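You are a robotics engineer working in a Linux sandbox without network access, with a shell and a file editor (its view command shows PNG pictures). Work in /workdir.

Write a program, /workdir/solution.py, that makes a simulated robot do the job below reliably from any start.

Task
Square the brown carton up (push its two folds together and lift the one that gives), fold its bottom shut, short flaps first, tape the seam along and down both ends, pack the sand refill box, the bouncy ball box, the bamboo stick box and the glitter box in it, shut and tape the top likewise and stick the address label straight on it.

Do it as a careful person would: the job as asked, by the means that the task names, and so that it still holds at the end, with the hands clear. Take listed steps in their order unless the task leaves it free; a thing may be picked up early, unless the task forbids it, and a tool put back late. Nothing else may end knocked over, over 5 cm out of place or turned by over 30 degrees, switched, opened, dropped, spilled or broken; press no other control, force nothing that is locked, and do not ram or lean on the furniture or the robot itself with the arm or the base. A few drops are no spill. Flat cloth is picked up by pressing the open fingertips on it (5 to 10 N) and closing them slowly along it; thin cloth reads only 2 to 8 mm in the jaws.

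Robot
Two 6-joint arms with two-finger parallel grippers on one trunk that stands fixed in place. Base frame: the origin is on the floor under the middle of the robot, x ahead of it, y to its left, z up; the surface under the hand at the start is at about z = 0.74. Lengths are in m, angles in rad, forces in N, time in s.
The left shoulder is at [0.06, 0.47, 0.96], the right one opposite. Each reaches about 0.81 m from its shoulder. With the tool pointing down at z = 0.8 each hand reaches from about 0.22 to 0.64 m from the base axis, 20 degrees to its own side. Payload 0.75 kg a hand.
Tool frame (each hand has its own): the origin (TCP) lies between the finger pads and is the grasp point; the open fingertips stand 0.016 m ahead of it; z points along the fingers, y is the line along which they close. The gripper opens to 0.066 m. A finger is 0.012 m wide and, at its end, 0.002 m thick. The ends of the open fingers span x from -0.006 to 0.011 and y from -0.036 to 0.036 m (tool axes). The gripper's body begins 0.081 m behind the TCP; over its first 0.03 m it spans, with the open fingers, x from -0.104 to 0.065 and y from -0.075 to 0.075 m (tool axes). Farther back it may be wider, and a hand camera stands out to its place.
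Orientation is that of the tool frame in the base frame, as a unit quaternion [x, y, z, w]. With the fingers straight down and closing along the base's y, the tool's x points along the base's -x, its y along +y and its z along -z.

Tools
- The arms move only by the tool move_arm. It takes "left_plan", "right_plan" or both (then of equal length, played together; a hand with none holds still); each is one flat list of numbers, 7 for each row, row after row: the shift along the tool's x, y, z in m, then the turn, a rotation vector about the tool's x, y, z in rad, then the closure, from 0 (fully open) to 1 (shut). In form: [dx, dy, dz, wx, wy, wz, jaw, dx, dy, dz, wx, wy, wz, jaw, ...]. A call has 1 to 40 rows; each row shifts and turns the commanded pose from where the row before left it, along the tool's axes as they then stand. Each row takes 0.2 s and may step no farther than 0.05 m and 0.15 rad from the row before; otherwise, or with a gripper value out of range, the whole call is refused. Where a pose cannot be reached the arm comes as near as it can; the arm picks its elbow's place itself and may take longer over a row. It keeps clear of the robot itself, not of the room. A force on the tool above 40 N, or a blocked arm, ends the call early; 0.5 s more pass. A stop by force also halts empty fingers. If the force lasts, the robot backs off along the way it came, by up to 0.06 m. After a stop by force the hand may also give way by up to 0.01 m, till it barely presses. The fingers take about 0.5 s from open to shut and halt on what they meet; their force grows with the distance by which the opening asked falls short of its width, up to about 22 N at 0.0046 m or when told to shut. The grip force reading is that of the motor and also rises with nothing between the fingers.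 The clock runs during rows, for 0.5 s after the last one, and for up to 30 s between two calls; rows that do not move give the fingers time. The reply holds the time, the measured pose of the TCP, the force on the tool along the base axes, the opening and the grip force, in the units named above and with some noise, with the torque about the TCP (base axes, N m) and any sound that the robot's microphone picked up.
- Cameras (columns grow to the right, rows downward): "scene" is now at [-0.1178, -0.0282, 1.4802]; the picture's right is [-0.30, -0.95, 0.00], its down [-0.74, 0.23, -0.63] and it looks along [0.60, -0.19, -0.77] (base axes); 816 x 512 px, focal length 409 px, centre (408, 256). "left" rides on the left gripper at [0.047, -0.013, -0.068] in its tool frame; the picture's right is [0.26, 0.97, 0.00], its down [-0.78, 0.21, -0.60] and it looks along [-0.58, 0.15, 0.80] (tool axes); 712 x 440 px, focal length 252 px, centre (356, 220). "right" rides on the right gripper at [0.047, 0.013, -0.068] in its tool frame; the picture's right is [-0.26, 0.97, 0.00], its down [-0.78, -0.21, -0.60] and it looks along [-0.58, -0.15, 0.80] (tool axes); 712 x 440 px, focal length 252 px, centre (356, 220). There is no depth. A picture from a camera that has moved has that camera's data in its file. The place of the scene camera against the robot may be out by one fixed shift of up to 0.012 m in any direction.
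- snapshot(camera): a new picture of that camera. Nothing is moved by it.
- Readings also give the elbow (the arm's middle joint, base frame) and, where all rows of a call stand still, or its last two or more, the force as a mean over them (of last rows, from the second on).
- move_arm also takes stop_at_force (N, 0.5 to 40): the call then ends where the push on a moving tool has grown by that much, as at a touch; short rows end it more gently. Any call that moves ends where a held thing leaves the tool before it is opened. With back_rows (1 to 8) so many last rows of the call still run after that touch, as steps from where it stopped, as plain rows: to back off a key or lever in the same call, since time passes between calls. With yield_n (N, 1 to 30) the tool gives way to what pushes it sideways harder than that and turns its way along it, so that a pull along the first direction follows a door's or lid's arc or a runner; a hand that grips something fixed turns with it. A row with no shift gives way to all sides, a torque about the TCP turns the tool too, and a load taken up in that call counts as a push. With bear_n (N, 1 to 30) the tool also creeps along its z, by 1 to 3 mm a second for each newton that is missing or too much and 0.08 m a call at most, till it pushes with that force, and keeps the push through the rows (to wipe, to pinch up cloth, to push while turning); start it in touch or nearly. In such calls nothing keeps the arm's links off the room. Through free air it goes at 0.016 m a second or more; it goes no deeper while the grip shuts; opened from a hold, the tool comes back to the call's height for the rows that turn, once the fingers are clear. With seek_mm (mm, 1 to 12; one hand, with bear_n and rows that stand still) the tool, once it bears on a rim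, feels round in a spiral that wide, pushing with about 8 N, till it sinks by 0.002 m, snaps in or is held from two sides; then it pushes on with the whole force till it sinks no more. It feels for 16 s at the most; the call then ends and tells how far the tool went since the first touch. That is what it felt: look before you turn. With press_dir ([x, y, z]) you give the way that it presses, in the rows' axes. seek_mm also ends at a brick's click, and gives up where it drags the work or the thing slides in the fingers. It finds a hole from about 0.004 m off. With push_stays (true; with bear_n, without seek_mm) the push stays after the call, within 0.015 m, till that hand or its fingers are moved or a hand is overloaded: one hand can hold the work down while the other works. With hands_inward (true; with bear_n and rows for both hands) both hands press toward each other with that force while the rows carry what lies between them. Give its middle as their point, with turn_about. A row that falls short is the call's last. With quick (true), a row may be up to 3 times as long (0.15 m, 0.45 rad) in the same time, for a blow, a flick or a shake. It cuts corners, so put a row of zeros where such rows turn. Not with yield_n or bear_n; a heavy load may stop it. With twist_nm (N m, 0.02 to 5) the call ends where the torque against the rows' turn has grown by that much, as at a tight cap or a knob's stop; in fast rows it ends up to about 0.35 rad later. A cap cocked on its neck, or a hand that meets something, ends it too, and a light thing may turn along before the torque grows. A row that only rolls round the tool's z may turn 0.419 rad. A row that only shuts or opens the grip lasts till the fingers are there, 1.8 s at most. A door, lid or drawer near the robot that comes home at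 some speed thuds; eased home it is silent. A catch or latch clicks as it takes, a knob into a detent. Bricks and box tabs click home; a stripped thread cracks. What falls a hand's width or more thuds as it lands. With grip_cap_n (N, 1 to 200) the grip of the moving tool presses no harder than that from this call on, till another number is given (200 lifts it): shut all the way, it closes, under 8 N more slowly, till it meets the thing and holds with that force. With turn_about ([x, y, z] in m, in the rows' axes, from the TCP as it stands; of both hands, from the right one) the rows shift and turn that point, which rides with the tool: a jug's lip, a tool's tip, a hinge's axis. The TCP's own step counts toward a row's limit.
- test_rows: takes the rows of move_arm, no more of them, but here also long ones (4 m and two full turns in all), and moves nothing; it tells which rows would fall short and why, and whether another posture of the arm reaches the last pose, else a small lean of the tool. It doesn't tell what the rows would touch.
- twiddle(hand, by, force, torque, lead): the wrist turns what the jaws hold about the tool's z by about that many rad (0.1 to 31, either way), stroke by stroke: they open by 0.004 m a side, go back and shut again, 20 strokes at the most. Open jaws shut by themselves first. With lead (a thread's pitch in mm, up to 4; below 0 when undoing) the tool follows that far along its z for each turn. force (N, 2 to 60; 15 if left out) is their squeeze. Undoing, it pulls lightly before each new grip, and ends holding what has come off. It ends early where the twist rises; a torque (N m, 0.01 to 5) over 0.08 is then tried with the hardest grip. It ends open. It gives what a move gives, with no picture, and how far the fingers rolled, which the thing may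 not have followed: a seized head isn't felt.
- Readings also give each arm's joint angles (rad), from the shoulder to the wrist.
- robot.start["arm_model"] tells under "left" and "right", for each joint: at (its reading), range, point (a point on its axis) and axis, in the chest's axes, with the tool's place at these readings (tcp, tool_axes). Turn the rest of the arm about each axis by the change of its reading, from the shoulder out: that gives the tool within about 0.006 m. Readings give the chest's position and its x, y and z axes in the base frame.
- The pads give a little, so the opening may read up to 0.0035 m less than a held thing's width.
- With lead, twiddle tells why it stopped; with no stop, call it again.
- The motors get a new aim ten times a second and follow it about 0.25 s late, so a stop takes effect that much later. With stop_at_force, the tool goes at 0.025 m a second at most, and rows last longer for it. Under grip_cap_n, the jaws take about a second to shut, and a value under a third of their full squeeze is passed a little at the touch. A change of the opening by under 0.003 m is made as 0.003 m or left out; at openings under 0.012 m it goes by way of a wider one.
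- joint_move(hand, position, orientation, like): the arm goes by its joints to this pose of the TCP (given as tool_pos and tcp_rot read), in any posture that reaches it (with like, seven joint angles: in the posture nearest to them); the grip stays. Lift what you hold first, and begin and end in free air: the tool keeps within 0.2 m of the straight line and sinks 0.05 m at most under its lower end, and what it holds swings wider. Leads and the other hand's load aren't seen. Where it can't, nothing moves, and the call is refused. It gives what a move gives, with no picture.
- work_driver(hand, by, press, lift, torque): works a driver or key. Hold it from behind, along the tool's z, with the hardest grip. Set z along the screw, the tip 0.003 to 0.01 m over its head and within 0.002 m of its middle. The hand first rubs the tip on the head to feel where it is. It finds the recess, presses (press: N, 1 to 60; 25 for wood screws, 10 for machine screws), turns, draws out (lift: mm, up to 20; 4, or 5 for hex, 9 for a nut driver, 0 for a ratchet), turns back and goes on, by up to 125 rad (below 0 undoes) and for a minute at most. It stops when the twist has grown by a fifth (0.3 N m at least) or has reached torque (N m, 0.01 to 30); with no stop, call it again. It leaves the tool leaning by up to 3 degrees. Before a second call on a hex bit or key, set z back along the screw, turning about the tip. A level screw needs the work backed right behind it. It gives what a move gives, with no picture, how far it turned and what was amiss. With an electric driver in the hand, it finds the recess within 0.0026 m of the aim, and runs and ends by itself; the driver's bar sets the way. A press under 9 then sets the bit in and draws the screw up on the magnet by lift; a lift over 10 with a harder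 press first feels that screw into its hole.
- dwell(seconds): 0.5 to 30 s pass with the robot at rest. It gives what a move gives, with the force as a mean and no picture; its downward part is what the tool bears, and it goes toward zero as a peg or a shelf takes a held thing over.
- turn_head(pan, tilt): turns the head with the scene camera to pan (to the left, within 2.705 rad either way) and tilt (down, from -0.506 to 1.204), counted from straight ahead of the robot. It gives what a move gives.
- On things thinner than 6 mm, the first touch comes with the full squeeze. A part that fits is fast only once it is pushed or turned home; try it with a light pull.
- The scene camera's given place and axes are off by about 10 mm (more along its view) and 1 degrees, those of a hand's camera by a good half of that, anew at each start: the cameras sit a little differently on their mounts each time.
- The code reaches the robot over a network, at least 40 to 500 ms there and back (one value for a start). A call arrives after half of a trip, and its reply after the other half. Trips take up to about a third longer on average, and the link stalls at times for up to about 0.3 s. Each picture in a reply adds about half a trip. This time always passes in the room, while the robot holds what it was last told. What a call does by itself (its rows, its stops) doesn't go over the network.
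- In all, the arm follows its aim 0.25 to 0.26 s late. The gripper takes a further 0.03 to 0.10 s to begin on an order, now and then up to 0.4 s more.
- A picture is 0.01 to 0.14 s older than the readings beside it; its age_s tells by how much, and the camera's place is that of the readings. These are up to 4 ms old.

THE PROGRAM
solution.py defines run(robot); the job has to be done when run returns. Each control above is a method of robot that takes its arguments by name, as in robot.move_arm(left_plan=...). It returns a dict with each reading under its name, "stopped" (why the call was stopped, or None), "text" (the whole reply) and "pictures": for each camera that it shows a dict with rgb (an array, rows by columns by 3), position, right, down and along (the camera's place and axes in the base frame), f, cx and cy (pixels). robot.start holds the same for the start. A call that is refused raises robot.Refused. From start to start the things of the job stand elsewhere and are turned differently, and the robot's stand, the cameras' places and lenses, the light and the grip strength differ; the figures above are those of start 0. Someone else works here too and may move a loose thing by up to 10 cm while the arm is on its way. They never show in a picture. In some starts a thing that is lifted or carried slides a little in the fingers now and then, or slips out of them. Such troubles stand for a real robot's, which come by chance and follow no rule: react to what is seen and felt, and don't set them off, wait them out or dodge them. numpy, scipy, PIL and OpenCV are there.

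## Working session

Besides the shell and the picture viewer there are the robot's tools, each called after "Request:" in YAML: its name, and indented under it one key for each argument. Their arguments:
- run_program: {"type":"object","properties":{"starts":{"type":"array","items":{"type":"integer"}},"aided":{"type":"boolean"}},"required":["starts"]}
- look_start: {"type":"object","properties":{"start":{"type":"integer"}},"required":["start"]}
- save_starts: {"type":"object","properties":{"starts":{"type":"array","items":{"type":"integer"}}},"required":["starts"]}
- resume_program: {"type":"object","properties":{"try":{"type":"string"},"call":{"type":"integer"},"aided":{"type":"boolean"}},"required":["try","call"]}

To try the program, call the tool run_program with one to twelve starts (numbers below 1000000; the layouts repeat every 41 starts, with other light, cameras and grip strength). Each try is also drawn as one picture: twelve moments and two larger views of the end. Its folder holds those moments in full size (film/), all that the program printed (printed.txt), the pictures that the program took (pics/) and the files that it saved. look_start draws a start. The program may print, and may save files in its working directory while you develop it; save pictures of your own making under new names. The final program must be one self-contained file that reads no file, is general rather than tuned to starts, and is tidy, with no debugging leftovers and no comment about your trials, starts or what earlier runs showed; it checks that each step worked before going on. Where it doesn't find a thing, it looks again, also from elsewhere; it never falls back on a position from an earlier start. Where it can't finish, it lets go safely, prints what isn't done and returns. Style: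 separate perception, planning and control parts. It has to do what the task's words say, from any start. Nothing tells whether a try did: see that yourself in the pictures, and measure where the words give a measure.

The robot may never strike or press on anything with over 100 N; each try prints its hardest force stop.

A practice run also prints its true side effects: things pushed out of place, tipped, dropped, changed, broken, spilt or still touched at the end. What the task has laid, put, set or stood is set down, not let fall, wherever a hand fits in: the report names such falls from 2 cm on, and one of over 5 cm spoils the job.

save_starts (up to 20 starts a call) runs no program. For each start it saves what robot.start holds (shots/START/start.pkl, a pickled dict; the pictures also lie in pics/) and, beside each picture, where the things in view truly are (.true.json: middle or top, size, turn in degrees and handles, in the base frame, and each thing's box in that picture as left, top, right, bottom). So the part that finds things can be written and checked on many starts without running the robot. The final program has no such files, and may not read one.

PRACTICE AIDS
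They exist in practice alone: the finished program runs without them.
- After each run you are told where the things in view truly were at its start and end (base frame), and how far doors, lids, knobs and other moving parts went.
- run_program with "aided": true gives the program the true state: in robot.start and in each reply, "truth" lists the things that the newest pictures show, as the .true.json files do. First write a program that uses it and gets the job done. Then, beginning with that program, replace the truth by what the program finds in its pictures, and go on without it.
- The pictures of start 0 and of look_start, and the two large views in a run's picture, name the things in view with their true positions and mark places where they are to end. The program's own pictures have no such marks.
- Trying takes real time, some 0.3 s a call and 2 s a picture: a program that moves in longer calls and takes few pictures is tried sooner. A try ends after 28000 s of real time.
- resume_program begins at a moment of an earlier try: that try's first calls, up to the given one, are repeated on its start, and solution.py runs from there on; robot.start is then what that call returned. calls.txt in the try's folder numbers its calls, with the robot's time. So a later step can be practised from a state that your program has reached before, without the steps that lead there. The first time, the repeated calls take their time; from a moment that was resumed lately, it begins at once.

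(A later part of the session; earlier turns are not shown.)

View /tmp/a.png

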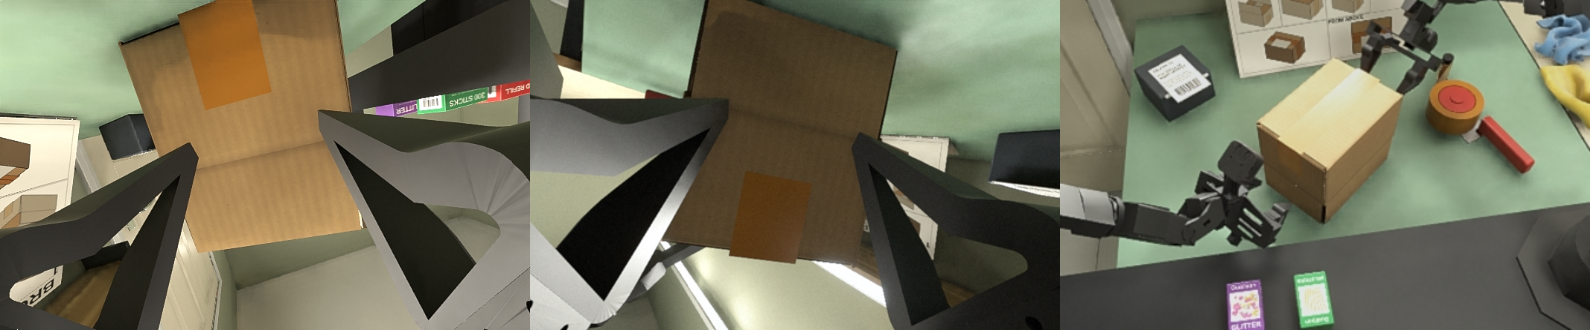

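```bash
cd /workdir && for r in runs/061_start*; do echo $r $(grep '^##' $r/log.txt | tail -1) $(stat -c %y $r/log.txt $r/film.png| cut -c12-19); done; nproc; sed -n '/^class Eyes/,$p' src/see.py
```

```text
runs/061_start0 ## 5 fold the bottom's long flaps: t317 call 196 pics 64 real 601 01:41:40 00:00:00
runs/061_start1 ## 5 fold the bottom's long flaps: t429 call 267 pics 93 real 876 01:45:48 00:00:00
runs/061_start10 ## 3 stand the carton up: t256 call 146 pics 41 real 421 01:39:30 00:00:00
runs/061_start2 ## 3 stand the carton up: t229 call 146 pics 41 real 405 01:38:00 00:00:00
runs/061_start3 ## 13 tape the top: t938 call 562 pics 179 real 1983 02:06:11 00:00:00
runs/061_start4 ## 13 tape the top: t941 call 526 pics 170 real 1858 02:04:44 00:00:00
runs/061_start6 ## 3 stand the carton up: t272 call 148 pics 43 real 450 01:39:46 00:00:00
runs/061_start7 ## 1 make room: t62 call 30 pics 14 real 91 01:33:38 00:00:00
runs/061_start8 ## 3 stand the carton up: t241 call 159 pics 47 real 426 01:37:28 00:00:00
runs/061_start9 ## 3 stand the carton up: t248 call 163 pics 48 real 440 01:39:50 00:00:00
2
class Eyes:
    """Takes the pictures and keeps the room's record of the things up to date."""

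    SURE = 0.55

    def __init__(self, robot, rig, room):
        self.robot, self.rig, self.room = robot, rig, room
        self.calibration = np.zeros(len(CALIBRATION_SPREAD))

    def view(self, camera, hide_loads=True):
        reading = {**self.rig.reading, **self.robot.snapshot(camera=camera)}
        return View(camera, reading, self.calibration, {hand: self.rig.arms[hand].load if hide_loads else None for hand in HANDS})

    def views_of(self, point):
        """Pictures from the head, and from each hand that is near the point and faces it."""
        def faces(T):
            way = apply(inv(T), point) - HAND_CAMERA
            return np.linalg.norm(way) < 0.38 and unit(way) @ HAND_CAMERA_AXIS > 0.55

        return [self.view(camera) for camera in ["scene"] + [hand for hand in HANDS if faces(self.rig.pose(hand))]]

    def record(self, models):
        room, things = self.room, {name: model.thing() for name, model in models.items()}
        room.carton, room.gun, room.feeder = (things.get(name) for name in ("carton", "gun", "label"))
        room.boxes = {name: things[name] for name in BOX_SIZES if name in things}

    def survey(self, stand_back):
        """Find all things, and calibrate the arms and cameras on them."""
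        finders = {"carton": find_flat_carton, "gun": find_gun, "label": find_label,
                   **{name: partial(find_box, name=name) for name in BOX_SIZES}}
        missing = list(finders)
        for attempt, pan in enumerate((0, 0, 0.15, -0.15)):
            self.robot.turn_head(pan=HEAD_PAN + pan, tilt=HEAD_TILT)
            stand_back()
            first = self.view("scene")
            self.room.table_front, self.room.leaflet_front, self.room.table_left = table_bounds(first)
            fits = {name: find([first]) for name, find in finders.items()}
            models = {name: model for name, (merit, model) in fits.items() if merit > 0.65}
            if "carton" not in models:
                continue
            self.record(models)
            views = self.hand_views(stand_back, 6 + attempt)
            views.insert(0, self.view("scene"))
            if any(model.support(views[:1]) < 0.5 * model.support([first]) for model in models.values()):
                continue
            calibration = calibrated(views, list(models.values()), self.calibration)
            for view in views:
                view.calibrate(calibration)
            models = {name: models[name] if name in models and models[name].support(views) > self.SURE else find(views)[1]
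                      for name, find in finders.items()}
            missing = [name for name, model in models.items() if model is None or model.support(views) < 0.45]
            if not missing:
                self.calibration = calibration
                for hand in HANDS:
                    self.rig.set_offset(hand, calibration[CALIBRATION[hand]][:6])
                self.room.table_front, self.room.leaflet_front, self.room.table_left = table_bounds(views[0])
                return self.record(models)
        raise Trouble(f"the {' and the '.join(missing)} cannot be found")

    def hand_views(self, stand_back, count):
        rig, views = self.rig, []
        blocks = np.vstack([self.room.blocks(), [block(np.eye(4), (0.18, -1, 0), (1.2, 0.5, 0.785))]])
        for hand in HANDS:
            for q in survey_postures(hand, self.room.carton.frame[:3, 3], blocks, rig.arms[hand].aim, count):
                with suppress(Trouble):
                    rig.travel(blocks, **{hand: q})
                views.append(self.view(hand))
            stand_back()
        return views

    def followed(self, name, views, models, find):
        """The model that fits best where it was expected; failing that, the thing is searched for afresh."""
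        model = max((model.fit(views) for model in models), key=lambda m: m.merit(views))
        if model.support(views) < self.SURE:
            model = max([model] + [m for m in find(views)[1:] if m is not None], key=lambda m: m.merit(views))
        if model.support(views) < 0.4:
            raise Trouble(f"the {name} is not in sight")
        return model

    def carton(self, skews=(), flaps=(), others=()):
        """The carton. It may have been opened to one of the skews, have had the listed flaps folded, or be one of the others."""
        old = self.room.carton
        guesses = [Carton.lying_on(old.ground(), rad(skew)) for skew in skews] or [old, *others]
        views, spread = self.views_of(old.frame[:3, 3]), 0.1 if skews else 0.04

        def search(views):
            places = [shifted(old.frame, (x, y, 0))[:3, 3] for x, y in product(np.linspace(-0.1, 0.1, 5), repeat=2)]
            models = [carton_model(guess, spread) for guess in guesses]
            return [None] + [m.search(views[:1], places, m.x[2] + vec(-0.5, 0, 0.5)).fit(views) for m in models]

        model = self.followed("carton", views, [carton_model(guess, spread) for guess in guesses], search)
        for k in flaps:
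            model.scan(views, 4 + k, np.arange(-42, 100, 6), 3 * k + 1)
        self.room.carton = model.fit(views, (6, 4)).thing()
        return self.room.carton

    def box(self, name):
        old = self.room.boxes[name]
        find = partial(find_box, name=name, floors=(TABLE, STAND), tumbled=True, others=self.room.gun_blocks())
        self.room.boxes[name] = box = self.followed(name, self.views_of(old.frame[:3, 3]), [box_model(name, old)], find).thing()
        if box.frame[:3, 0] @ old.frame[:3, 0] < 0:
            box.frame = box.frame @ level(0, 0, 0, np.pi)
        return box

    def gun(self):
        self.room.gun = self.followed("tape gun", self.views_of(apply(self.room.gun, ROLL)), [gun_model(self.room.gun)], find_gun).thing()
        return self.room.gun

    def everything(self):
        """Look for all loose things anew."""
        room = self.room
        looks = [self.carton] * (room.carton is not None) + [self.gun] * (room.gun is not None)
        for look in looks + [partial(self.box, name) for name in room.boxes]:
            with suppress(Trouble):
                look()

    def grip_on_gun(self, grip):
        """The tool's pose in the frame of the gun that it holds."""
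        tool, views = self.rig.pose("right"), [self.view(camera, False) for camera in ("right", "scene")]
        views[0].blind[1:-1, 1:-1] = 0
        return inv(held_gun_model(tool @ inv(grip)).fit(views, (40, 24, 12, 8, 4, 4)).thing()) @ tool

    def feeder(self):
        old = self.room.feeder
        self.room.feeder = self.followed("label", self.views_of(old[:3, 3]), [label_model(old)], find_label).thing()
        return self.room.feeder

    def label_on(self, rim):
        """The label's frame in that of the carton's top, or None if it does not lie there."""
        views, top = self.views_of(rim[:3, 3]), lifted(rim, BOARD)
        places = [apply(top, (x, y, 0)) for x, y in product((-0.03, 0, 0.03), (-0.02, 0.02))]
        model = label_model(top).search(views[:1], places, yaw_of(top) + vec(-0.3, 0, 0.3)).fit(views, (10, 6, 4))
        return inv(rim) @ model.thing() if model.merit(views) > 0.7 else None

    def shows(self, name, box):
        """Whether the box's colour is seen on its top face."""
        top = box.corners()[None, 1::2]
        return any((view.mask(BOX_COLOURS[name]) * view.painted(apply(view.inward, top)) * (1 - view.blind)).sum()
                   > 0.00025 * (view.f / np.linalg.norm(apply(view.inward, top[0, 0]))) ** 2 for view in self.views_of(top[0, 0]))
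```

```bash
cd /workdir; ls; wc -l src/*.py; cat mk.sh; cat /tmp/extra.py
```

```text
an1.py
an10.py
an11.py
an12.py
an13.py
an14.py
an15.py
an2.py
an3.py
an4.py
an5.py
an6.py
an7.py
an8.py
an9.py
arms.pkl
bx.sh
c1.py
cam.py
data.py
ed.py
g1.py
g2.py
g3.py
last.py
lay.py
lg.sh
mall.sh
mk.sh
mock.py
mont.py
old
p1.py
p2.py
p3.py
p4.py
p5.py
p6.py
pics
q1.py
q2.py
q3.py
q4.py
q5.py
r1.py
r2.py
r3.py
r4.py
r5.py
r6.py
rp.py
runs
s1.py
s2.py
s3.py
shots
solution.py
src
src_61
src_before_bend
src_roll
start0
stiff.pkl
t1.py
t2.py
t3.py
t4.py
t5.py
tp.py
v
   266 src/ctl.py
   227 src/dev.py
    19 src/head.py
   656 src/job.py
   167 src/kin.py
   131 src/plan.py
   589 src/see.py
   486 src/ways.py
   134 src/world.py
  2675 total
#!/bin/bash
# ./mk.sh final | ./mk.sh dev "resume=['049_start12'], stop=5"
cd /workdir; P="src/head.py src/kin.py src/world.py src/see.py src/plan.py src/ways.py src/ctl.py src/job.py"
if [ "$1" = final ]; then cat $P > solution.py; else cat $P src/dev.py $3 > solution.py; echo "CFG.update($2)" >> solution.py; fi
python3 -c "import solution"
def _att(s, step):
    try: return step()
    except s.troubles as why: return why
Job.attempt = _att
```

```bash
cd /workdir; cat src/job.py
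```

```text
# --------------------------------------------------------------- the job

def near(A, B, distance=0.02, angle=0.2):
    d, a = gap(A, B)
    return d < distance and a < angle


class Job:
    def __init__(self, robot):
        self.rig, self.room = Rig(robot), Room()
        self.eyes, self.troubles = Eyes(robot, self.rig, self.room), (Trouble, robot.Refused)
        self.gun_home, self.gun_grip, self.floors = None, None, {1: 0.0, -1: 0.0}

    def steps(self):
        def shutting(end):
            return [(f"fold the {end}'s short flaps", self.fold_short_flaps), (f"fold the {end}'s long flaps", self.fold_long_flaps),
                    (f"tape the {end}", self.tape), ("put the tape gun back", self.return_gun)]

        return [("look round", self.look_round), ("make room", self.park_boxes), ("square the carton up", self.square_up),
                ("stand the carton up", self.stand_up), *shutting("bottom"), ("turn the carton over", self.turn_over),
                ("spread the top flaps", self.spread_flaps), ("pack the boxes", self.pack), *shutting("top"),
                ("stick the label on", self.label), ("take the hands away", self.stand_back)]

    def attempt(self, step):
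        """Do a step, afresh if it goes wrong. Returns why it could not be done, or None."""
        failure = None
        for _ in range(3):
            try:
                return step()
            except self.troubles as why:
                failure = why
            self.let_go()
        return failure

    def let_go(self):
        """Put the gun back, free the hands and look at the things anew."""
        rig = self.rig
        with suppress(*self.troubles):
            if self.gun_grip is not None:
                self.put_gun_back()
        for hand in HANDS:
            with suppress(*self.troubles):
                if rig.arms[hand].load is None:
                    rig.grip(**{hand: max(rig.opening(hand), 0.03)})
                    rig.go(**{hand: lifted(backed(rig.aim(hand), 0.04), 0.02)}, shift=0.015)
        with suppress(*self.troubles):
            self.stand_back()
            self.eyes.everything()

    # moving up to the work

    def stand_back(self):
        self.rig.travel(self.room.blocks(), **{hand: aside(self.rig.arms[hand].aim) for hand in HANDS})

    def reach(self, touching, stay=False, **options):
        """Go to the best of each hand's options; a hand without any stands back, unless it is to stay."""
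        rest = {} if stay else {hand: aside(self.rig.arms[hand].aim) for hand in HANDS if hand not in options}
        return self.rig.begin(self.room.blocks(), self.room.blocks(*touching), options, rest)

    def reach_carton(self, options_for, touching=("carton",)):
        """Bring the hands before the carton as it is now. Returns the carton and the keys of the chosen options."""
        for _ in range(4):
            planned = self.room.carton
            keys = self.reach(touching, **options_for(planned))
            carton = self.eyes.carton()
            if near(carton.frame, planned.frame):
                return carton, keys
        raise Trouble("the carton does not keep its place")

    def reach_runs(self, runs_for, touching=("carton",)):
        def options_for(carton):
            return {hand: [(None, run)] for hand, run in zip(HANDS, runs_for(carton)) if run}
        return self.reach_carton(options_for, touching)[0]

    def look_round(self):
        self.eyes.survey(self.stand_back)

    # the boxes

    def move_box(self, name, hands, grips_of, spots, touching=(), rise=0.08):
        """Carry a box to one of the spots and set it down; True if it was held all the way."""
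        rig, room = self.rig, self.room
        for _ in range(5):
            box = room.boxes[name]
            merit, hand, grip, held, spot = plan_transfer(box, hands, list(grips_of(box)), spots,
                                                          room.blocks(name, "table"), room.blocks(name, *touching))
            if merit <= 0.1:
                self.nudge_box(name, list(grips_of(box)), spots)
                continue
            rig.set_jaw(hand, JAW_SPAN)
            self.reach((name, "table"), **{hand: [(None, [lifted(box.frame @ grip, 0.06), box.frame @ grip])]})
            seen = self.eyes.box(name)
            if near(seen.frame, box.frame):
                break
        else:
            raise Trouble(f"the {name} does not keep its place")
        taken = seen.frame @ grip
        rig.go(**{hand: lifted(taken, 0.026)})
        rig.settle(hand)
        rig.go(**{hand: taken}, shift=0.015)
        rig.grip(**{hand: 0})
        rig.go(**{hand: lifted(taken, 0.06)})

        def holding():
            return abs(rig.opening(hand) - box.size[1]) < 0.008

        put = lifted(spot, box.size[2] / 2) @ held
        try:
            if holding():
                del room.boxes[name]
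                rig.arms[hand].load = balls_in_hand(held, box_balls(box))
                self.reach(touching, stay=True, **{hand: [(None, [lifted(put, rise), put])]})
                rig.go(**{hand: lifted(put, 0.015)})
                rig.settle(hand)
        except Trouble:
            if holding():
                raise
        finally:
            room.boxes[name] = box
        carried = holding()
        if carried:
            rig.go(**{hand: lifted(put, 0.001)}, shift=0.007)
            room.boxes[name] = Box(put @ inv(held), box.size)
            rig.grip(**{hand: box.size[1] + 0.012})
            rig.go(**{hand: lifted(put, rise)})
        rig.arms[hand].load = None
        return carried

    def nudge_box(self, name, grips, spots):
        """Slide a box with the fingertips to where it can be gripped."""
        rig, room, box = self.rig, self.room, self.room.boxes[name]
        shifts = sorted((vec(x, y, 0) for x, y in product((-0.03, -0.06, -0.09, 0), (0, 0.04, -0.04, 0.08, -0.08))), key=np.linalg.norm)
        merit, shift = best_place(partial(nudge_merit, room, name, grips, spots), shifts[1:], 0.6)
        if merit <= 0.1:
            raise Trouble(f"the {name} is out of reach")
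        options = list(nudge_runs(box, shift))
        hand = max(HANDS, key=lambda h: choose(h, options, room.blocks(name))[0])
        rig.set_jaw(hand, 0)
        run = self.reach((name,), **{hand: options})[hand]
        if near(self.eyes.box(name).frame, box.frame, 0.008):
            rig.go(**{hand: backed(run[0], 0.008)})
            rig.settle(hand)
            rig.press(hand, run[:1] * 2 + run, vec(0, 0, TIP), -6 * EZ)
            rig.go(**{hand: [lifted(run[-1], 0.012), lifted(run[-1], 0.06)]})
            room.boxes[name] = Box(shifted(box.frame, shift), box.size)
            self.eyes.box(name)

    def park_boxes(self):
        """Set the boxes on the robot's stand, out of the carton's way."""
        room, grips_of = self.room, partial(box_grips, leans=(0, 15, -15, 30, -30), rolls=(0, 14, -14))
        for _ in range(10):
            waiting = [name for name, box in room.boxes.items() if box.frame[2, 3] < STAND]
            if not waiting:
                return
            free = sorted(PARKING, key=lambda spot: any(gap(spot, box.frame)[0] < 0.07 for box in room.boxes.values()))
            spots = [free[0], free[0] @ level(0, 0, 0, np.pi)]
            name = max(waiting, key=lambda n: plan_transfer(room.boxes[n], HANDS, list(grips_of(room.boxes[n])), spots,
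                                                            room.blocks(n, "table"), room.blocks(n))[0])
            if not self.move_box(name, HANDS, grips_of, spots, rise=0.05):
                self.stand_back()
                self.eyes.box(name)
        raise Trouble("the boxes cannot be held")

    def pack(self):
        room, floors = self.room, self.floors
        for name, end in [stack for stack in STACKS if stack[0] in room.boxes]:
            for _ in range(4):
                spot = room.carton.frame @ level(end * 0.046, 0, 2 * BOARD - HIGH + floors[end], np.pi * (end < 0))
                grips_of = lambda box: box_grips(box, leans=(-14,))
                if self.move_box(name, ("right",), grips_of, [spot], ("carton", "table", *BOX_SIZES), rise=0.16 - floors[end]):
                    break
                self.stand_back()
                self.eyes.box(name)
            else:
                raise Trouble(f"the {name} cannot be held")
            box = room.boxes.pop(name)
            floors[end] += box.size[2]
            self.eyes.shows(name, box)
            self.eyes.carton()

    # squaring up

    def place_flat(self):
        """Slide the flat carton to where both hands can get at its folds."""
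        rig, room = self.rig, self.room
        merit_of = partial(squeeze_merit, room)
        if merit_of(room.carton.ground()) >= 0.35:
            return
        best, goal = best_place(merit_of, places_round(SQUEEZING_PLACE, TABLE, (0.02, 0.025, 8)), 0.65)
        for _ in range(7):
            start = room.carton.ground()
            if merit_of(start) >= min(0.35, best - 0.15):
                return
            way, blocks = [start] + through(drag_way(room, start, goal), 0.02, 0.08), room.blocks("carton", "table")
            parts = [(hand, list(drag_runs(way[:max(2, int(share * len(way)))]))) for share in (1, 0.6, 0.3) for hand in HANDS[::-1]]
            hand, options = best_place(lambda part: choose(*part, blocks)[0], parts, 0.4)[1]
            rig.set_jaw(hand, JAW_SPAN)
            run = self.reach(("carton", "table"), **{hand: options})[hand]
            if not near(self.eyes.carton().ground(), start):
                continue
            rig.go(**{hand: lifted(run[0], 0.008)})
            rig.press(hand, run[:1] * 2 + run, vec(0, 0, TIP), -9 * EZ)
            rig.go(**{hand: [lifted(run[-1], 0.012), lifted(run[-1], 0.07)]})
            room.carton = Carton.lying_on(run[-1] @ inv(run[0]) @ start, room.carton.skew)
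            self.eyes.carton()

    def squeeze(self, higher):
        """Push the folds together and lift the right one."""
        rig = self.rig
        rig.set_jaw("left", JAW_SPAN)
        rig.set_jaw("right", JAW_SPAN)
        ground = self.reach_runs(lambda c: squeeze_runs(c.ground()), ("carton", "table")).ground()
        left, right = partial(poke, ground, "left"), partial(poke, ground, "right")

        def tips():
            return [apply(inv(ground) @ rig.pose(hand), (-0.006, 0, TIP)) for hand in HANDS]

        rig.go(left=left(0.11, 0.012), right=right(-0.254, 0.016))
        rig.settle(*HANDS)
        rig.go(left=left(0.11, -0.0045), right=right(-0.254, 0), shift=0.006)
        low, high = tips()[0][2] - 0.0055, tips()[1][2] + 0.005 + higher
        rig.go(left=left(0.11, low), right=right(-0.254, high))
        rig.settle("right", within=0.001)
        for k in range(7):
            y = -0.212 + 0.006 * k
            rig.go(left=left(0.102 - 0.002 * k, low), right=right(y, high), shift=0.008)
            if max(np.linalg.norm(rig.force(hand)) for hand in HANDS) > 27:
                break
        began = tips()[1][1]

        def rising(skew, share):
            return right(began + 2 * WIDE * (1 - np.cos(rad(skew))) + share * (y - began),
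                         high + 2 * WIDE * np.sin(rad(skew)) - 0.005)

        rig.go(right=[rising(*k) for k in ((4, 1), (8, 1), (14, 0.95), (22, 0.85), (30, 0.7))], shift=0.004)
        stop = tips()[0][1]
        if self.eyes.carton(skews=(2, 18, 32, 46)).skew < rad(15):
            rig.go(left=left(stop + 0.02, 0.04), right=right(-0.26, 0.08))
            return
        ground = ground @ pose((0, stop - WALL, 0))
        for skew in (48, 60, 70, 78):
            rig.go(left=poke(ground, "left", WALL - 0.004, low - 0.001, 17 + 0.46 * (skew - 30)),
                   right=bend(ground, skew, -0.009), shift=0.012)
        rig.go(right=[bend(ground, 60, 0.005), bend(ground, 45, 0.02)])
        rig.go(left=poke(ground, "left", WALL + 0.025, 0.03, 35))
        self.eyes.carton(skews=(2, 18, 32, 46))

    def bend_over(self, seconds):
        """Bend the carton beyond square, so that it springs back to square."""
        rig = self.rig
        rig.set_jaw("left", JAW_SPAN)
        rig.set_jaw("right", ASTRIDE)
        carton, keys = self.reach_carton(lambda c: bending_options(c.ground(), deg(c.skew)), ("carton", "table"))
        ground, first = carton.ground(), deg(carton.skew)
        stop, astride = partial(stop_at_fold, ground), partial(straddle, ground, keys["right"])

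        def swing(skews, *pushes):
            """Take the fold through the skews while pushing along the end wall."""
            forces = [push * ground[:3, :3] @ rot_x(-rad(skew)) @ EY
                      for skew, push in zip(skews, np.interp(skews, np.sort(skews[[0, -1]]), pushes))]
            rig.press("right", [astride(skew) for skew in skews], vec(0, 0, TIP), forces)

        rig.go(left=stop(0, 0.012), right=backed(astride(first), 0.012))
        rig.settle(*HANDS)
        rig.go(left=stop(-0.001, -0.001), right=astride(first), shift=0.006)
        swing(np.linspace(first, 60, 8), 4, 9)
        swing(np.linspace(60, 93, 8), 9, 10)
        rig.go(left=[stop(0.02, 0.015), stop(0.05, 0.03), stop(0.13, 0.07)])
        swing(np.linspace(93, OVER_BENT, 10), 10, 7)
        rig.wait(seconds)
        swing(np.linspace(OVER_BENT, 88, 10), 0, 5)
        rig.go(right=backed(astride(84), 0.04), shift=0.012)
        self.room.carton = Carton.lying_on(ground, rad(88))
        self.eyes.carton(skews=(40, 72, 88, 104))

    def square_up(self):
        for higher in (0, -0.002, 0.002, -0.001, 0.001):
            if self.room.carton.skew > rad(12):
                break
            self.place_flat()
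            self.squeeze(higher)
        for seconds in (18, 15, 30):
            if not rad(12) < self.room.carton.skew < rad(81):
                break
            self.bend_over(seconds)
        if self.room.carton.skew < rad(74):
            raise Trouble("the carton does not come square")

    # carrying the carton

    def carry(self, clamps_for):
        rig = self.rig
        rig.set_jaw("left", JAW_SPAN)
        rig.set_jaw("right", JAW_SPAN)
        planned = {}

        def options_for(carton):
            planned.update(clamps_for(carton))
            return planned

        carton, keys = self.reach_carton(options_for, ("carton", "table"))
        fresh = clamps_for(carton)
        left, right = (fresh[h][[key for key, _ in planned[h]].index(keys[h])][0] for h in HANDS)
        rig.go(left=left.before[1], right=right.before[1])
        rig.settle(*HANDS)
        rig.go(left=left.run[0], right=right.run[0], shift=0.006)
        rig.go(left=left.run[1:], right=right.run[1:], shift=0.03, angle=0.14, persist=True)
        rig.go(left=left.after[0], right=right.after[0], shift=0.008)
        rig.go(left=left.after[1], right=right.after[1])

    def place_for(self, merit_of, preferred, height, spans=(0.012, 0.02, 4), enough=0.6):
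        merit, place = best_place(partial(merit_of, self.room), places_round(preferred, height, spans), enough)
< truncated lines 315-351 >
...ps=[[0] * 4, [90] * 4])
        if self.eyes.carton(others=[before]).frame[2, 3] > ON_BOTTOM + 0.03:
            raise Trouble("the carton does not turn over")

    # the flaps

    def spread_flaps(self):
        """Bend the long flaps outward, so that the hand fits between them."""
        rig = self.rig
        for seconds in (6, 12, 20):
            self.set_for(spreading_merit, PACKING_PLACE, 0.15, spans=(0.012, 0.02, 6))
            rig.set_jaw("left", 0.04)
            rig.set_jaw("right", 0)
            carton = self.reach_runs(lambda c: spreading_runs(c.rim(), c.flaps[0, 3]))
            far, own, first = partial(spread_far, carton.rim()), partial(spread_near, carton.rim()), carton.flaps[0, 3]
            rig.go(left=backed(far(first), 0.05), right=own(30))
            rig.settle(*HANDS)
            rig.go(left=far(first), right=own(12), shift=0.015)
            rig.grip(left=0)
            shares = np.linspace(0, 1, 8)
            rig.go(left=[far(first - s * (53 + first)) for s in shares], right=[own(5 - 62 * s) for s in shares], shift=0.008)
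            rig.wait(seconds)
            rig.go(left=[far(-42), far(-25), far(-25)], right=[lifted(own(a), -0.003) for a in (-42, -20, 35)], shift=0.015)
            rig.grip(left=0.03)
            rig.go(left=backed(far(-25), 0.07), right=lifted(own(35), 0.06))
            self.room.carton = self.room.carton.with_flaps(long=-22)
            if self.eyes.carton(flaps=LONG_FLAPS).flaps[0, LONG_FLAPS].max() < -13:
                return
        raise Trouble("the long flaps do not stay spread")

    def fold_short_flaps(self):
        rig = self.rig
        self.set_for(shutting_merit, SHUTTING_PLACE)
        rig.set_jaw("left", JAW_SPAN)
        rig.set_jaw("right", JAW_SPAN)
        angles = np.linspace(0, 145 if self.room.carton.frame[2, 3] > ON_BOTTOM + 0.03 else 128, 13)
        for _ in range(3):
            rim = self.reach_runs(lambda c: [[push_short(c.rim(), h, a) for a in (-28, *angles[::3])] for h in HANDS]).rim()
            rig.go(**{h: push_short(rim, h, -15) for h in HANDS})
            rig.settle(*HANDS)
            rig.go(**{h: [push_short(rim, h, a) for a in angles] for h in HANDS}, shift=0.008)
            rig.wait(5)
            rig.go(**{h: [push_short(rim, h, a) for a in (110, 85, 60)] + [lifted(push_short(rim, h, 20), 0.04)] for h in HANDS})
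            self.room.carton = self.room.carton.with_flaps(short=70)
            if self.eyes.carton(flaps=SHORT_FLAPS).flaps[0, SHORT_FLAPS].min() > 55:
                return
        raise Trouble("the short flaps do not stay down")

    def fold_long_flaps(self):
        rig = self.rig
        self.set_for(folding_merit, SHUTTING_PLACE, 0.15)
        rig.set_jaw("left", JAW_SPAN)
        rig.set_jaw("right", JAW_SPAN)

        def options(carton):
            rim, (_, near_angle, _, far_angle) = carton.rim(), carton.flaps[0]
            far, clear = partial(pinch_far, rim), press_short(rim, 35, -0.05)
            return {"left": [(None, [backed(clear, 0.07), clear, press_short(rim, 106), far(far_angle), far(25), far(68),
                                     backed(far(50), 0.06)])],
                    "right": [(yaw, [lifted(hold_shorts(rim, yaw, 50), 0.055), hold_shorts(rim, yaw, 104),
                                     push_near(rim, yaw, near_angle - 25), push_near(rim, yaw, 102)])
                              for yaw in (-6, 6, -15, 15, -25, 25)]}

        carton, keys = self.reach_carton(options)
        rim, (_, near_angle, _, far_angle) = carton.rim(), carton.flaps[0]
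        far, own, hold = partial(pinch_far, rim), partial(push_near, rim, keys["right"]), partial(hold_shorts, rim, keys["right"])
        rig.go(left=press_short(rim, 35, -0.05), right=hold(45))
        rig.settle(*HANDS)
        rig.go(left=[press_short(rim, 60, -0.044), press_short(rim, 85), press_short(rim, 106)], shift=0.008)
        rig.go(right=[hold(a) for a in (60, 75, 90, 104)], shift=0.008)
        rig.go(left=[press_short(rim, 70), far(far_angle)], shift=0.012)
        rig.grip(left=0)
        rig.go(left=[far(a) for a in np.linspace(far_angle, 40, 6)], shift=0.008)
        above, outside = lifted(hold(104), 0.11), own(near_angle - 25)
        rig.go(right=above)
        rig.set_jaw("right", 0)
        rig.go(left=[far(55), far(68), far(68)], right=[lifted(own(near_angle - 25, -0.01), 0.055), lifted(outside, 0.012), outside])
        rig.go(right=[own(a) for a in np.linspace(near_angle, 66, 6)], shift=0.008)
        rig.go(left=[far(58), far(50), far(50)], right=[own(76), own(90), own(102)], shift=0.008)
        rig.wait(3)
        rig.grip(left=0.034)
        rig.go(left=backed(far(46), 0.06))
        rig.go(right=[own(70), own(40), lifted(own(10), 0.02)], shift=0.02)
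        self.room.carton = carton.with_flaps(short=84, long=42)
        if self.eyes.carton(flaps=LONG_FLAPS).flaps[0, LONG_FLAPS].min() < 25:
            raise Trouble("the long flaps do not stay down")

    # taping

    def holds_gun(self):
        return 0.012 < self.rig.opening("right") < 0.034

    def take_gun(self):
        rig, room = self.rig, self.room
        rig.set_jaw("right", JAW_SPAN)
        for _ in range(4):
            planned = room.gun
            kind = self.reach(("gun", "table"), right=gun_options(planned, GUN_GRIP))["right"]
            if near(self.eyes.gun(), planned, angle=0.05):
                break
        else:
            raise Trouble("the tape gun does not keep its place")
        grip, *lifting = (frame @ GUN_GRIP for frame in gun_lifting(room.gun, *kind))
        rig.go(right=over_gun(grip, 0.032))
        rig.settle("right")
        rig.go(right=grip, shift=0.015)
        rig.settle("right")
        rig.grip(right=0)
        if not self.holds_gun():
            raise Trouble("the tape gun is not in the fingers")
        self.gun_home = room.gun if self.gun_home is None else self.gun_home
        room.gun, self.gun_grip, rig.arms["right"].load = None, GUN_GRIP, balls_in_hand(GUN_GRIP, GUN_BALLS)
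        rig.go(right=lifting)

    def put_gun_back(self):
        """Lay the gun where it was taken from; if it has slipped from the fingers, find it."""
        rig, room = self.rig, self.room
        try:
            if self.holds_gun():
                options = [(run, run[::-1]) for _, run in gun_options(self.gun_home, self.gun_grip)]
                away, *lowering = self.reach(("table",), stay=True, right=options)["right"]
                rig.go(right=lowering[-2::-1], shift=0.015)
        except Trouble:
            if self.holds_gun():
                raise
        laid = self.holds_gun()
        room.gun, self.gun_grip, rig.arms["right"].load = self.gun_home, None, None
        if laid:
            rig.grip(right=0.05)
            rig.go(right=away)
        else:
            self.stand_back()
        if near(self.eyes.gun(), self.gun_home, 0.03, 0.35):
            self.gun_home = None

    def return_gun(self):
        for _ in range(3):
            if self.gun_home is None:
                return
            if self.gun_grip is None:
                self.take_gun()
            self.put_gun_back()
        if self.gun_home is not None:
            raise Trouble("the tape gun is not back in its place")

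    def tape(self):
        rig = self.rig
        self.set_for(taping_merit, TAPING_PLACE, 0.3, spans=(0.012, 0.02, 3), enough=0.7)
        self.take_gun()
        rig.set_jaw("left", JAW_SPAN)
        rim = self.reach_runs(lambda c: (holding_run(c.rim()), taping_run(c.rim(), GUN_GRIP)), ("carton", "table")).rim()
        self.gun_grip = self.eyes.grip_on_gun(GUN_GRIP)
        if not self.holds_gun() or follow("right", through(taping_run(rim, self.gun_grip)), rig.arms["right"].aim) is None:
            raise Trouble("the tape gun has slipped in the fingers")
        above, touching, down = holding_run(rim)
        rig.go(left=above)
        rig.settle("left")
        rig.go(left=touching, shift=0.01)
        rig.set_jaw("left", 0.05)
        rig.go(left=down, shift=0.006)
        gun = Taping(rig, rim, self.gun_grip)
        gun.up_first_wall()
        gun.onto_top()
        gun.bear(0)
        rig.go(left=hold_longs(rim, 0.05, 0.12))
        rig.set_jaw("left", 0)
        self.room.carton = self.room.carton.with_flaps(90, 90)
        self.reach(("carton",), stay=True, left=[(None, [hold_beside_seam(rim, 0.04), hold_beside_seam(rim, 0)])])
        rig.go(left=hold_beside_seam(rim, 0.003), shift=0.01)
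        gun.along_top()
        gun.down_last_wall()
        gun.tear_off()
        gun.bear(0)
        rig.go(left=hold_beside_seam(rim, 0.08))
        if self.eyes.carton(flaps=LONG_FLAPS).flaps[0, LONG_FLAPS].min() < 75 or not gun.whole:
            raise Trouble("the tape does not hold in one strip")

    # the label

    def label(self):
        rig, room = self.rig, self.room
        self.set_for(labelling_merit, LABELLING_PLACE, 0.35, spans=(0.02, 0.02, 10))
        rig.set_jaw("left", 0.03)
        rig.set_jaw("right", 0.054)
        yaw, pitch, flip = self.reach(("feeder",), left=peeling_options(room, room.carton.rim()))["left"]
        run = peeling_run(self.eyes.feeder(), yaw, pitch, flip)
        rig.go(left=run[1])
        rig.settle("left")
        rig.go(left=run[2], shift=0.007)
        rig.grip(left=0)
        rig.go(left=run[3:], shift=0.012)
        rig.arms["left"].load = np.array([[0, 0, 0.06, 0.04], [0, -0.03 * flip, 0.09, 0.04]])
        rim = self.reach_runs(lambda c: (laying_run(c.rim(), yaw, flip), [dab(c.rim(), -0.09, 0.06), dab(c.rim(), -0.03, 0)])).rim()
        rig.arms["left"].load = None
        run = laying_run(rim, yaw, flip)
        rig.go(left=run[0])
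        rig.settle(*HANDS)
        rig.go(left=run[1:], shift=0.006)
        rig.go(right=[dab(rim, -0.03, 0.02), dab(rim, -0.03, -0.004)], shift=0.012)
        rig.grip(left=0.013)
        rig.go(left=[shifted(run[-1], rim[:3, :3] @ (0.025, 0, 0.002)), backed(run[-1], 0.1)], shift=0.01)
        rig.go(right=[dab(rim, x, z) for x in (-0.03, -0.005, 0.02, 0.04, 0.058, -0.042) for z in (0.012, -0.006, -0.006, 0.012)], shift=0.02)
        rig.go(right=dab(rim, -0.05, 0.07))
        self.stand_back()
        if self.eyes.label_on(self.eyes.carton().rim()) is None:
            raise Trouble("the label is not on the carton")


class Taping:
    """Rolls the held gun over the seam while the left hand holds the carton down.

    Places are the roller's x and z in the rim frame, and the gun's pitch.
    """

    def __init__(self, rig, rim, grip):
        self.rig, self.rim, self.grip = rig, rim, grip
        self.roller = apply(inv(grip), ROLLER)
        self.key, self.trim, self.shift = vec(*TAPE_KEYS[0], 0, 0), vec(0, 0, 0.007), 0.0
        self.brace, self.bearing, self.whole = None, 0.0, True
        rig.listen()

    def where(self):
        return apply(inv(self.rim) @ self.rig.pose("right"), self.roller) - self.shift * EX

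    def holding(self, down, against=0.0):
        return pushing("left", self.brace, (0, 0, TIP), self.rim[:3, :3] @ (-0.7 * against, 0, -down))

    def bear(self, force):
        """Have the left hand bear down with another force."""
        if self.bearing == 0:
            self.brace = self.rig.arms["left"].aim
        self.rig.play(left=[self.holding(f) for f in np.linspace(self.bearing, force, 5)[1:]], persist=True)
        self.bearing = force

    def roll(self, *keys, step=0.006):
        """Move through keys (x, z, pitch, force along x, force along z); returns how often tape was heard to unroll."""
        rig, keys, run = self.rig, [self.key] + [vec(*key) for key in keys], []
        for a, b in zip(keys, keys[1:]):
            n = int(max(1, np.ceil(np.abs((b - a) / (step, step, 5, 2.5, 2.5)).max())))
            run += [a + (b - a) * (i + 1) / n for i in range(n)]
        self.key, rim = keys[-1], self.rim @ pose(self.trim + self.shift * EX)
        way, R = rig.solve("right", [gun_at(rim, *key[:3]) @ self.grip for key in run]), rim[:3, :3]
        rig.play(right=[pushing("right", q, self.roller, R @ (key[3], 0, key[4])) for q, key in zip(way, run)],
                 left=[self.holding(self.bearing, key[3]) for key in run], persist=True)
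        x, z, _, force_x, force_z = self.key
        free = vec(force_x == 0, 1, force_z == 0)
        self.trim = np.clip(self.trim - 0.6 * free * (self.where() - (x, 0, z)), -0.018, 0.018)
        heard = rig.listen()
        self.whole &= "snap" not in heard or x > ON_WALL
        return heard.count("rip")

    def up_first_wall(self):
        self.bear(19)
        self.roll((-0.15, -0.033, CLIMB, 0, 0), step=0.012)
        rips = 0
        for push in (9.5, 12, 15):
            self.roll((-0.126, TAPE_FROM, CLIMB, 0, 0), step=0.012)
            rips += sum(self.roll((-ON_WALL, z, CLIMB, push, 0), step=0.005) for z in (TAPE_FROM, -0.029, -0.016, -0.002))
            self.roll((-ON_WALL, -0.002, CLIMB, 3, 0))
            self.shift += np.clip(self.where()[0] + ON_WALL - 0.002, -0.008, 0.008)
            if rips >= 2:
                return
        if not rips:
            raise Trouble("the tape does not stick")

    def onto_top(self):
        self.roll((-ON_WALL, 0.002, -55, 5, 0), (-ON_WALL, 0.008, -40, 4, 0), (-0.109, 0.019, -18, 1, 0), (-0.1, ON_TOP + 0.005, -10, 0, 0))
        for x in (-0.092, -0.08, -0.066):
            self.roll((x, ON_TOP + 0.005, -3, 0, 0))
            if self.where()[0] > -0.1:
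                self.roll((x + 0.003, ON_TOP, 0, 1, -3), (x + 0.006, ON_TOP, 1, 1, -7.5), (-0.045, ON_TOP, 2, 0, -7.5))
                if self.where()[2] > ON_TOP - 0.01:
                    return
            self.roll((self.where()[0] - 0.003, 0.032, -3, 0, 0))
        raise Trouble("the tape gun does not get onto the top")

    def along_top(self):
        self.bear(8)
        for x, pitch in ((0.0, 8), (0.05, 15), (0.096, 24)):
            self.roll((x, ON_TOP, pitch, 0, -7.5), step=0.008)

    def down_last_wall(self):
        self.bear(15)
        self.roll((0.103, ON_TOP, 38, 0, -2), (0.116, 0.014, 53, 0, 0), (0.126, 0.004, 62, 0, 0), (0.126, -0.004, 62, 0, 0))
        rips = 0
        for push in (9, 12):
            self.roll((ON_WALL, -0.004, 62, -push, 0))
            rips += sum(self.roll((ON_WALL, z, 62, -push, 0), step=0.005) for z in (-0.018, -0.032, TAPE_DOWN))
            if rips >= 2:
                return
            self.roll((ON_WALL, TAPE_DOWN, 62, -2, 0), (ON_WALL, -0.004, 62, -2, 0), step=0.01)
        self.whole &= rips > 0

    def tear_off(self):
        self.roll((0.13, self.key[1], 45, 0, 0), (0.14, self.key[1], 32, 0, 0), (0.16, 0, 30, 0, 0), (0.17, 0.08, 30, 0, 0), step=0.012)


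def run(robot):
    job = Job(robot)
    todo = job.steps()
    for i, (name, step) in enumerate(todo):
        failure = job.attempt(step)
        if failure:
            print(f"Stopped, because {failure}. Not done: {', '.join(name for name, _ in todo[i:])}.")
            return
    print("The carton is packed, taped and labelled.")
```

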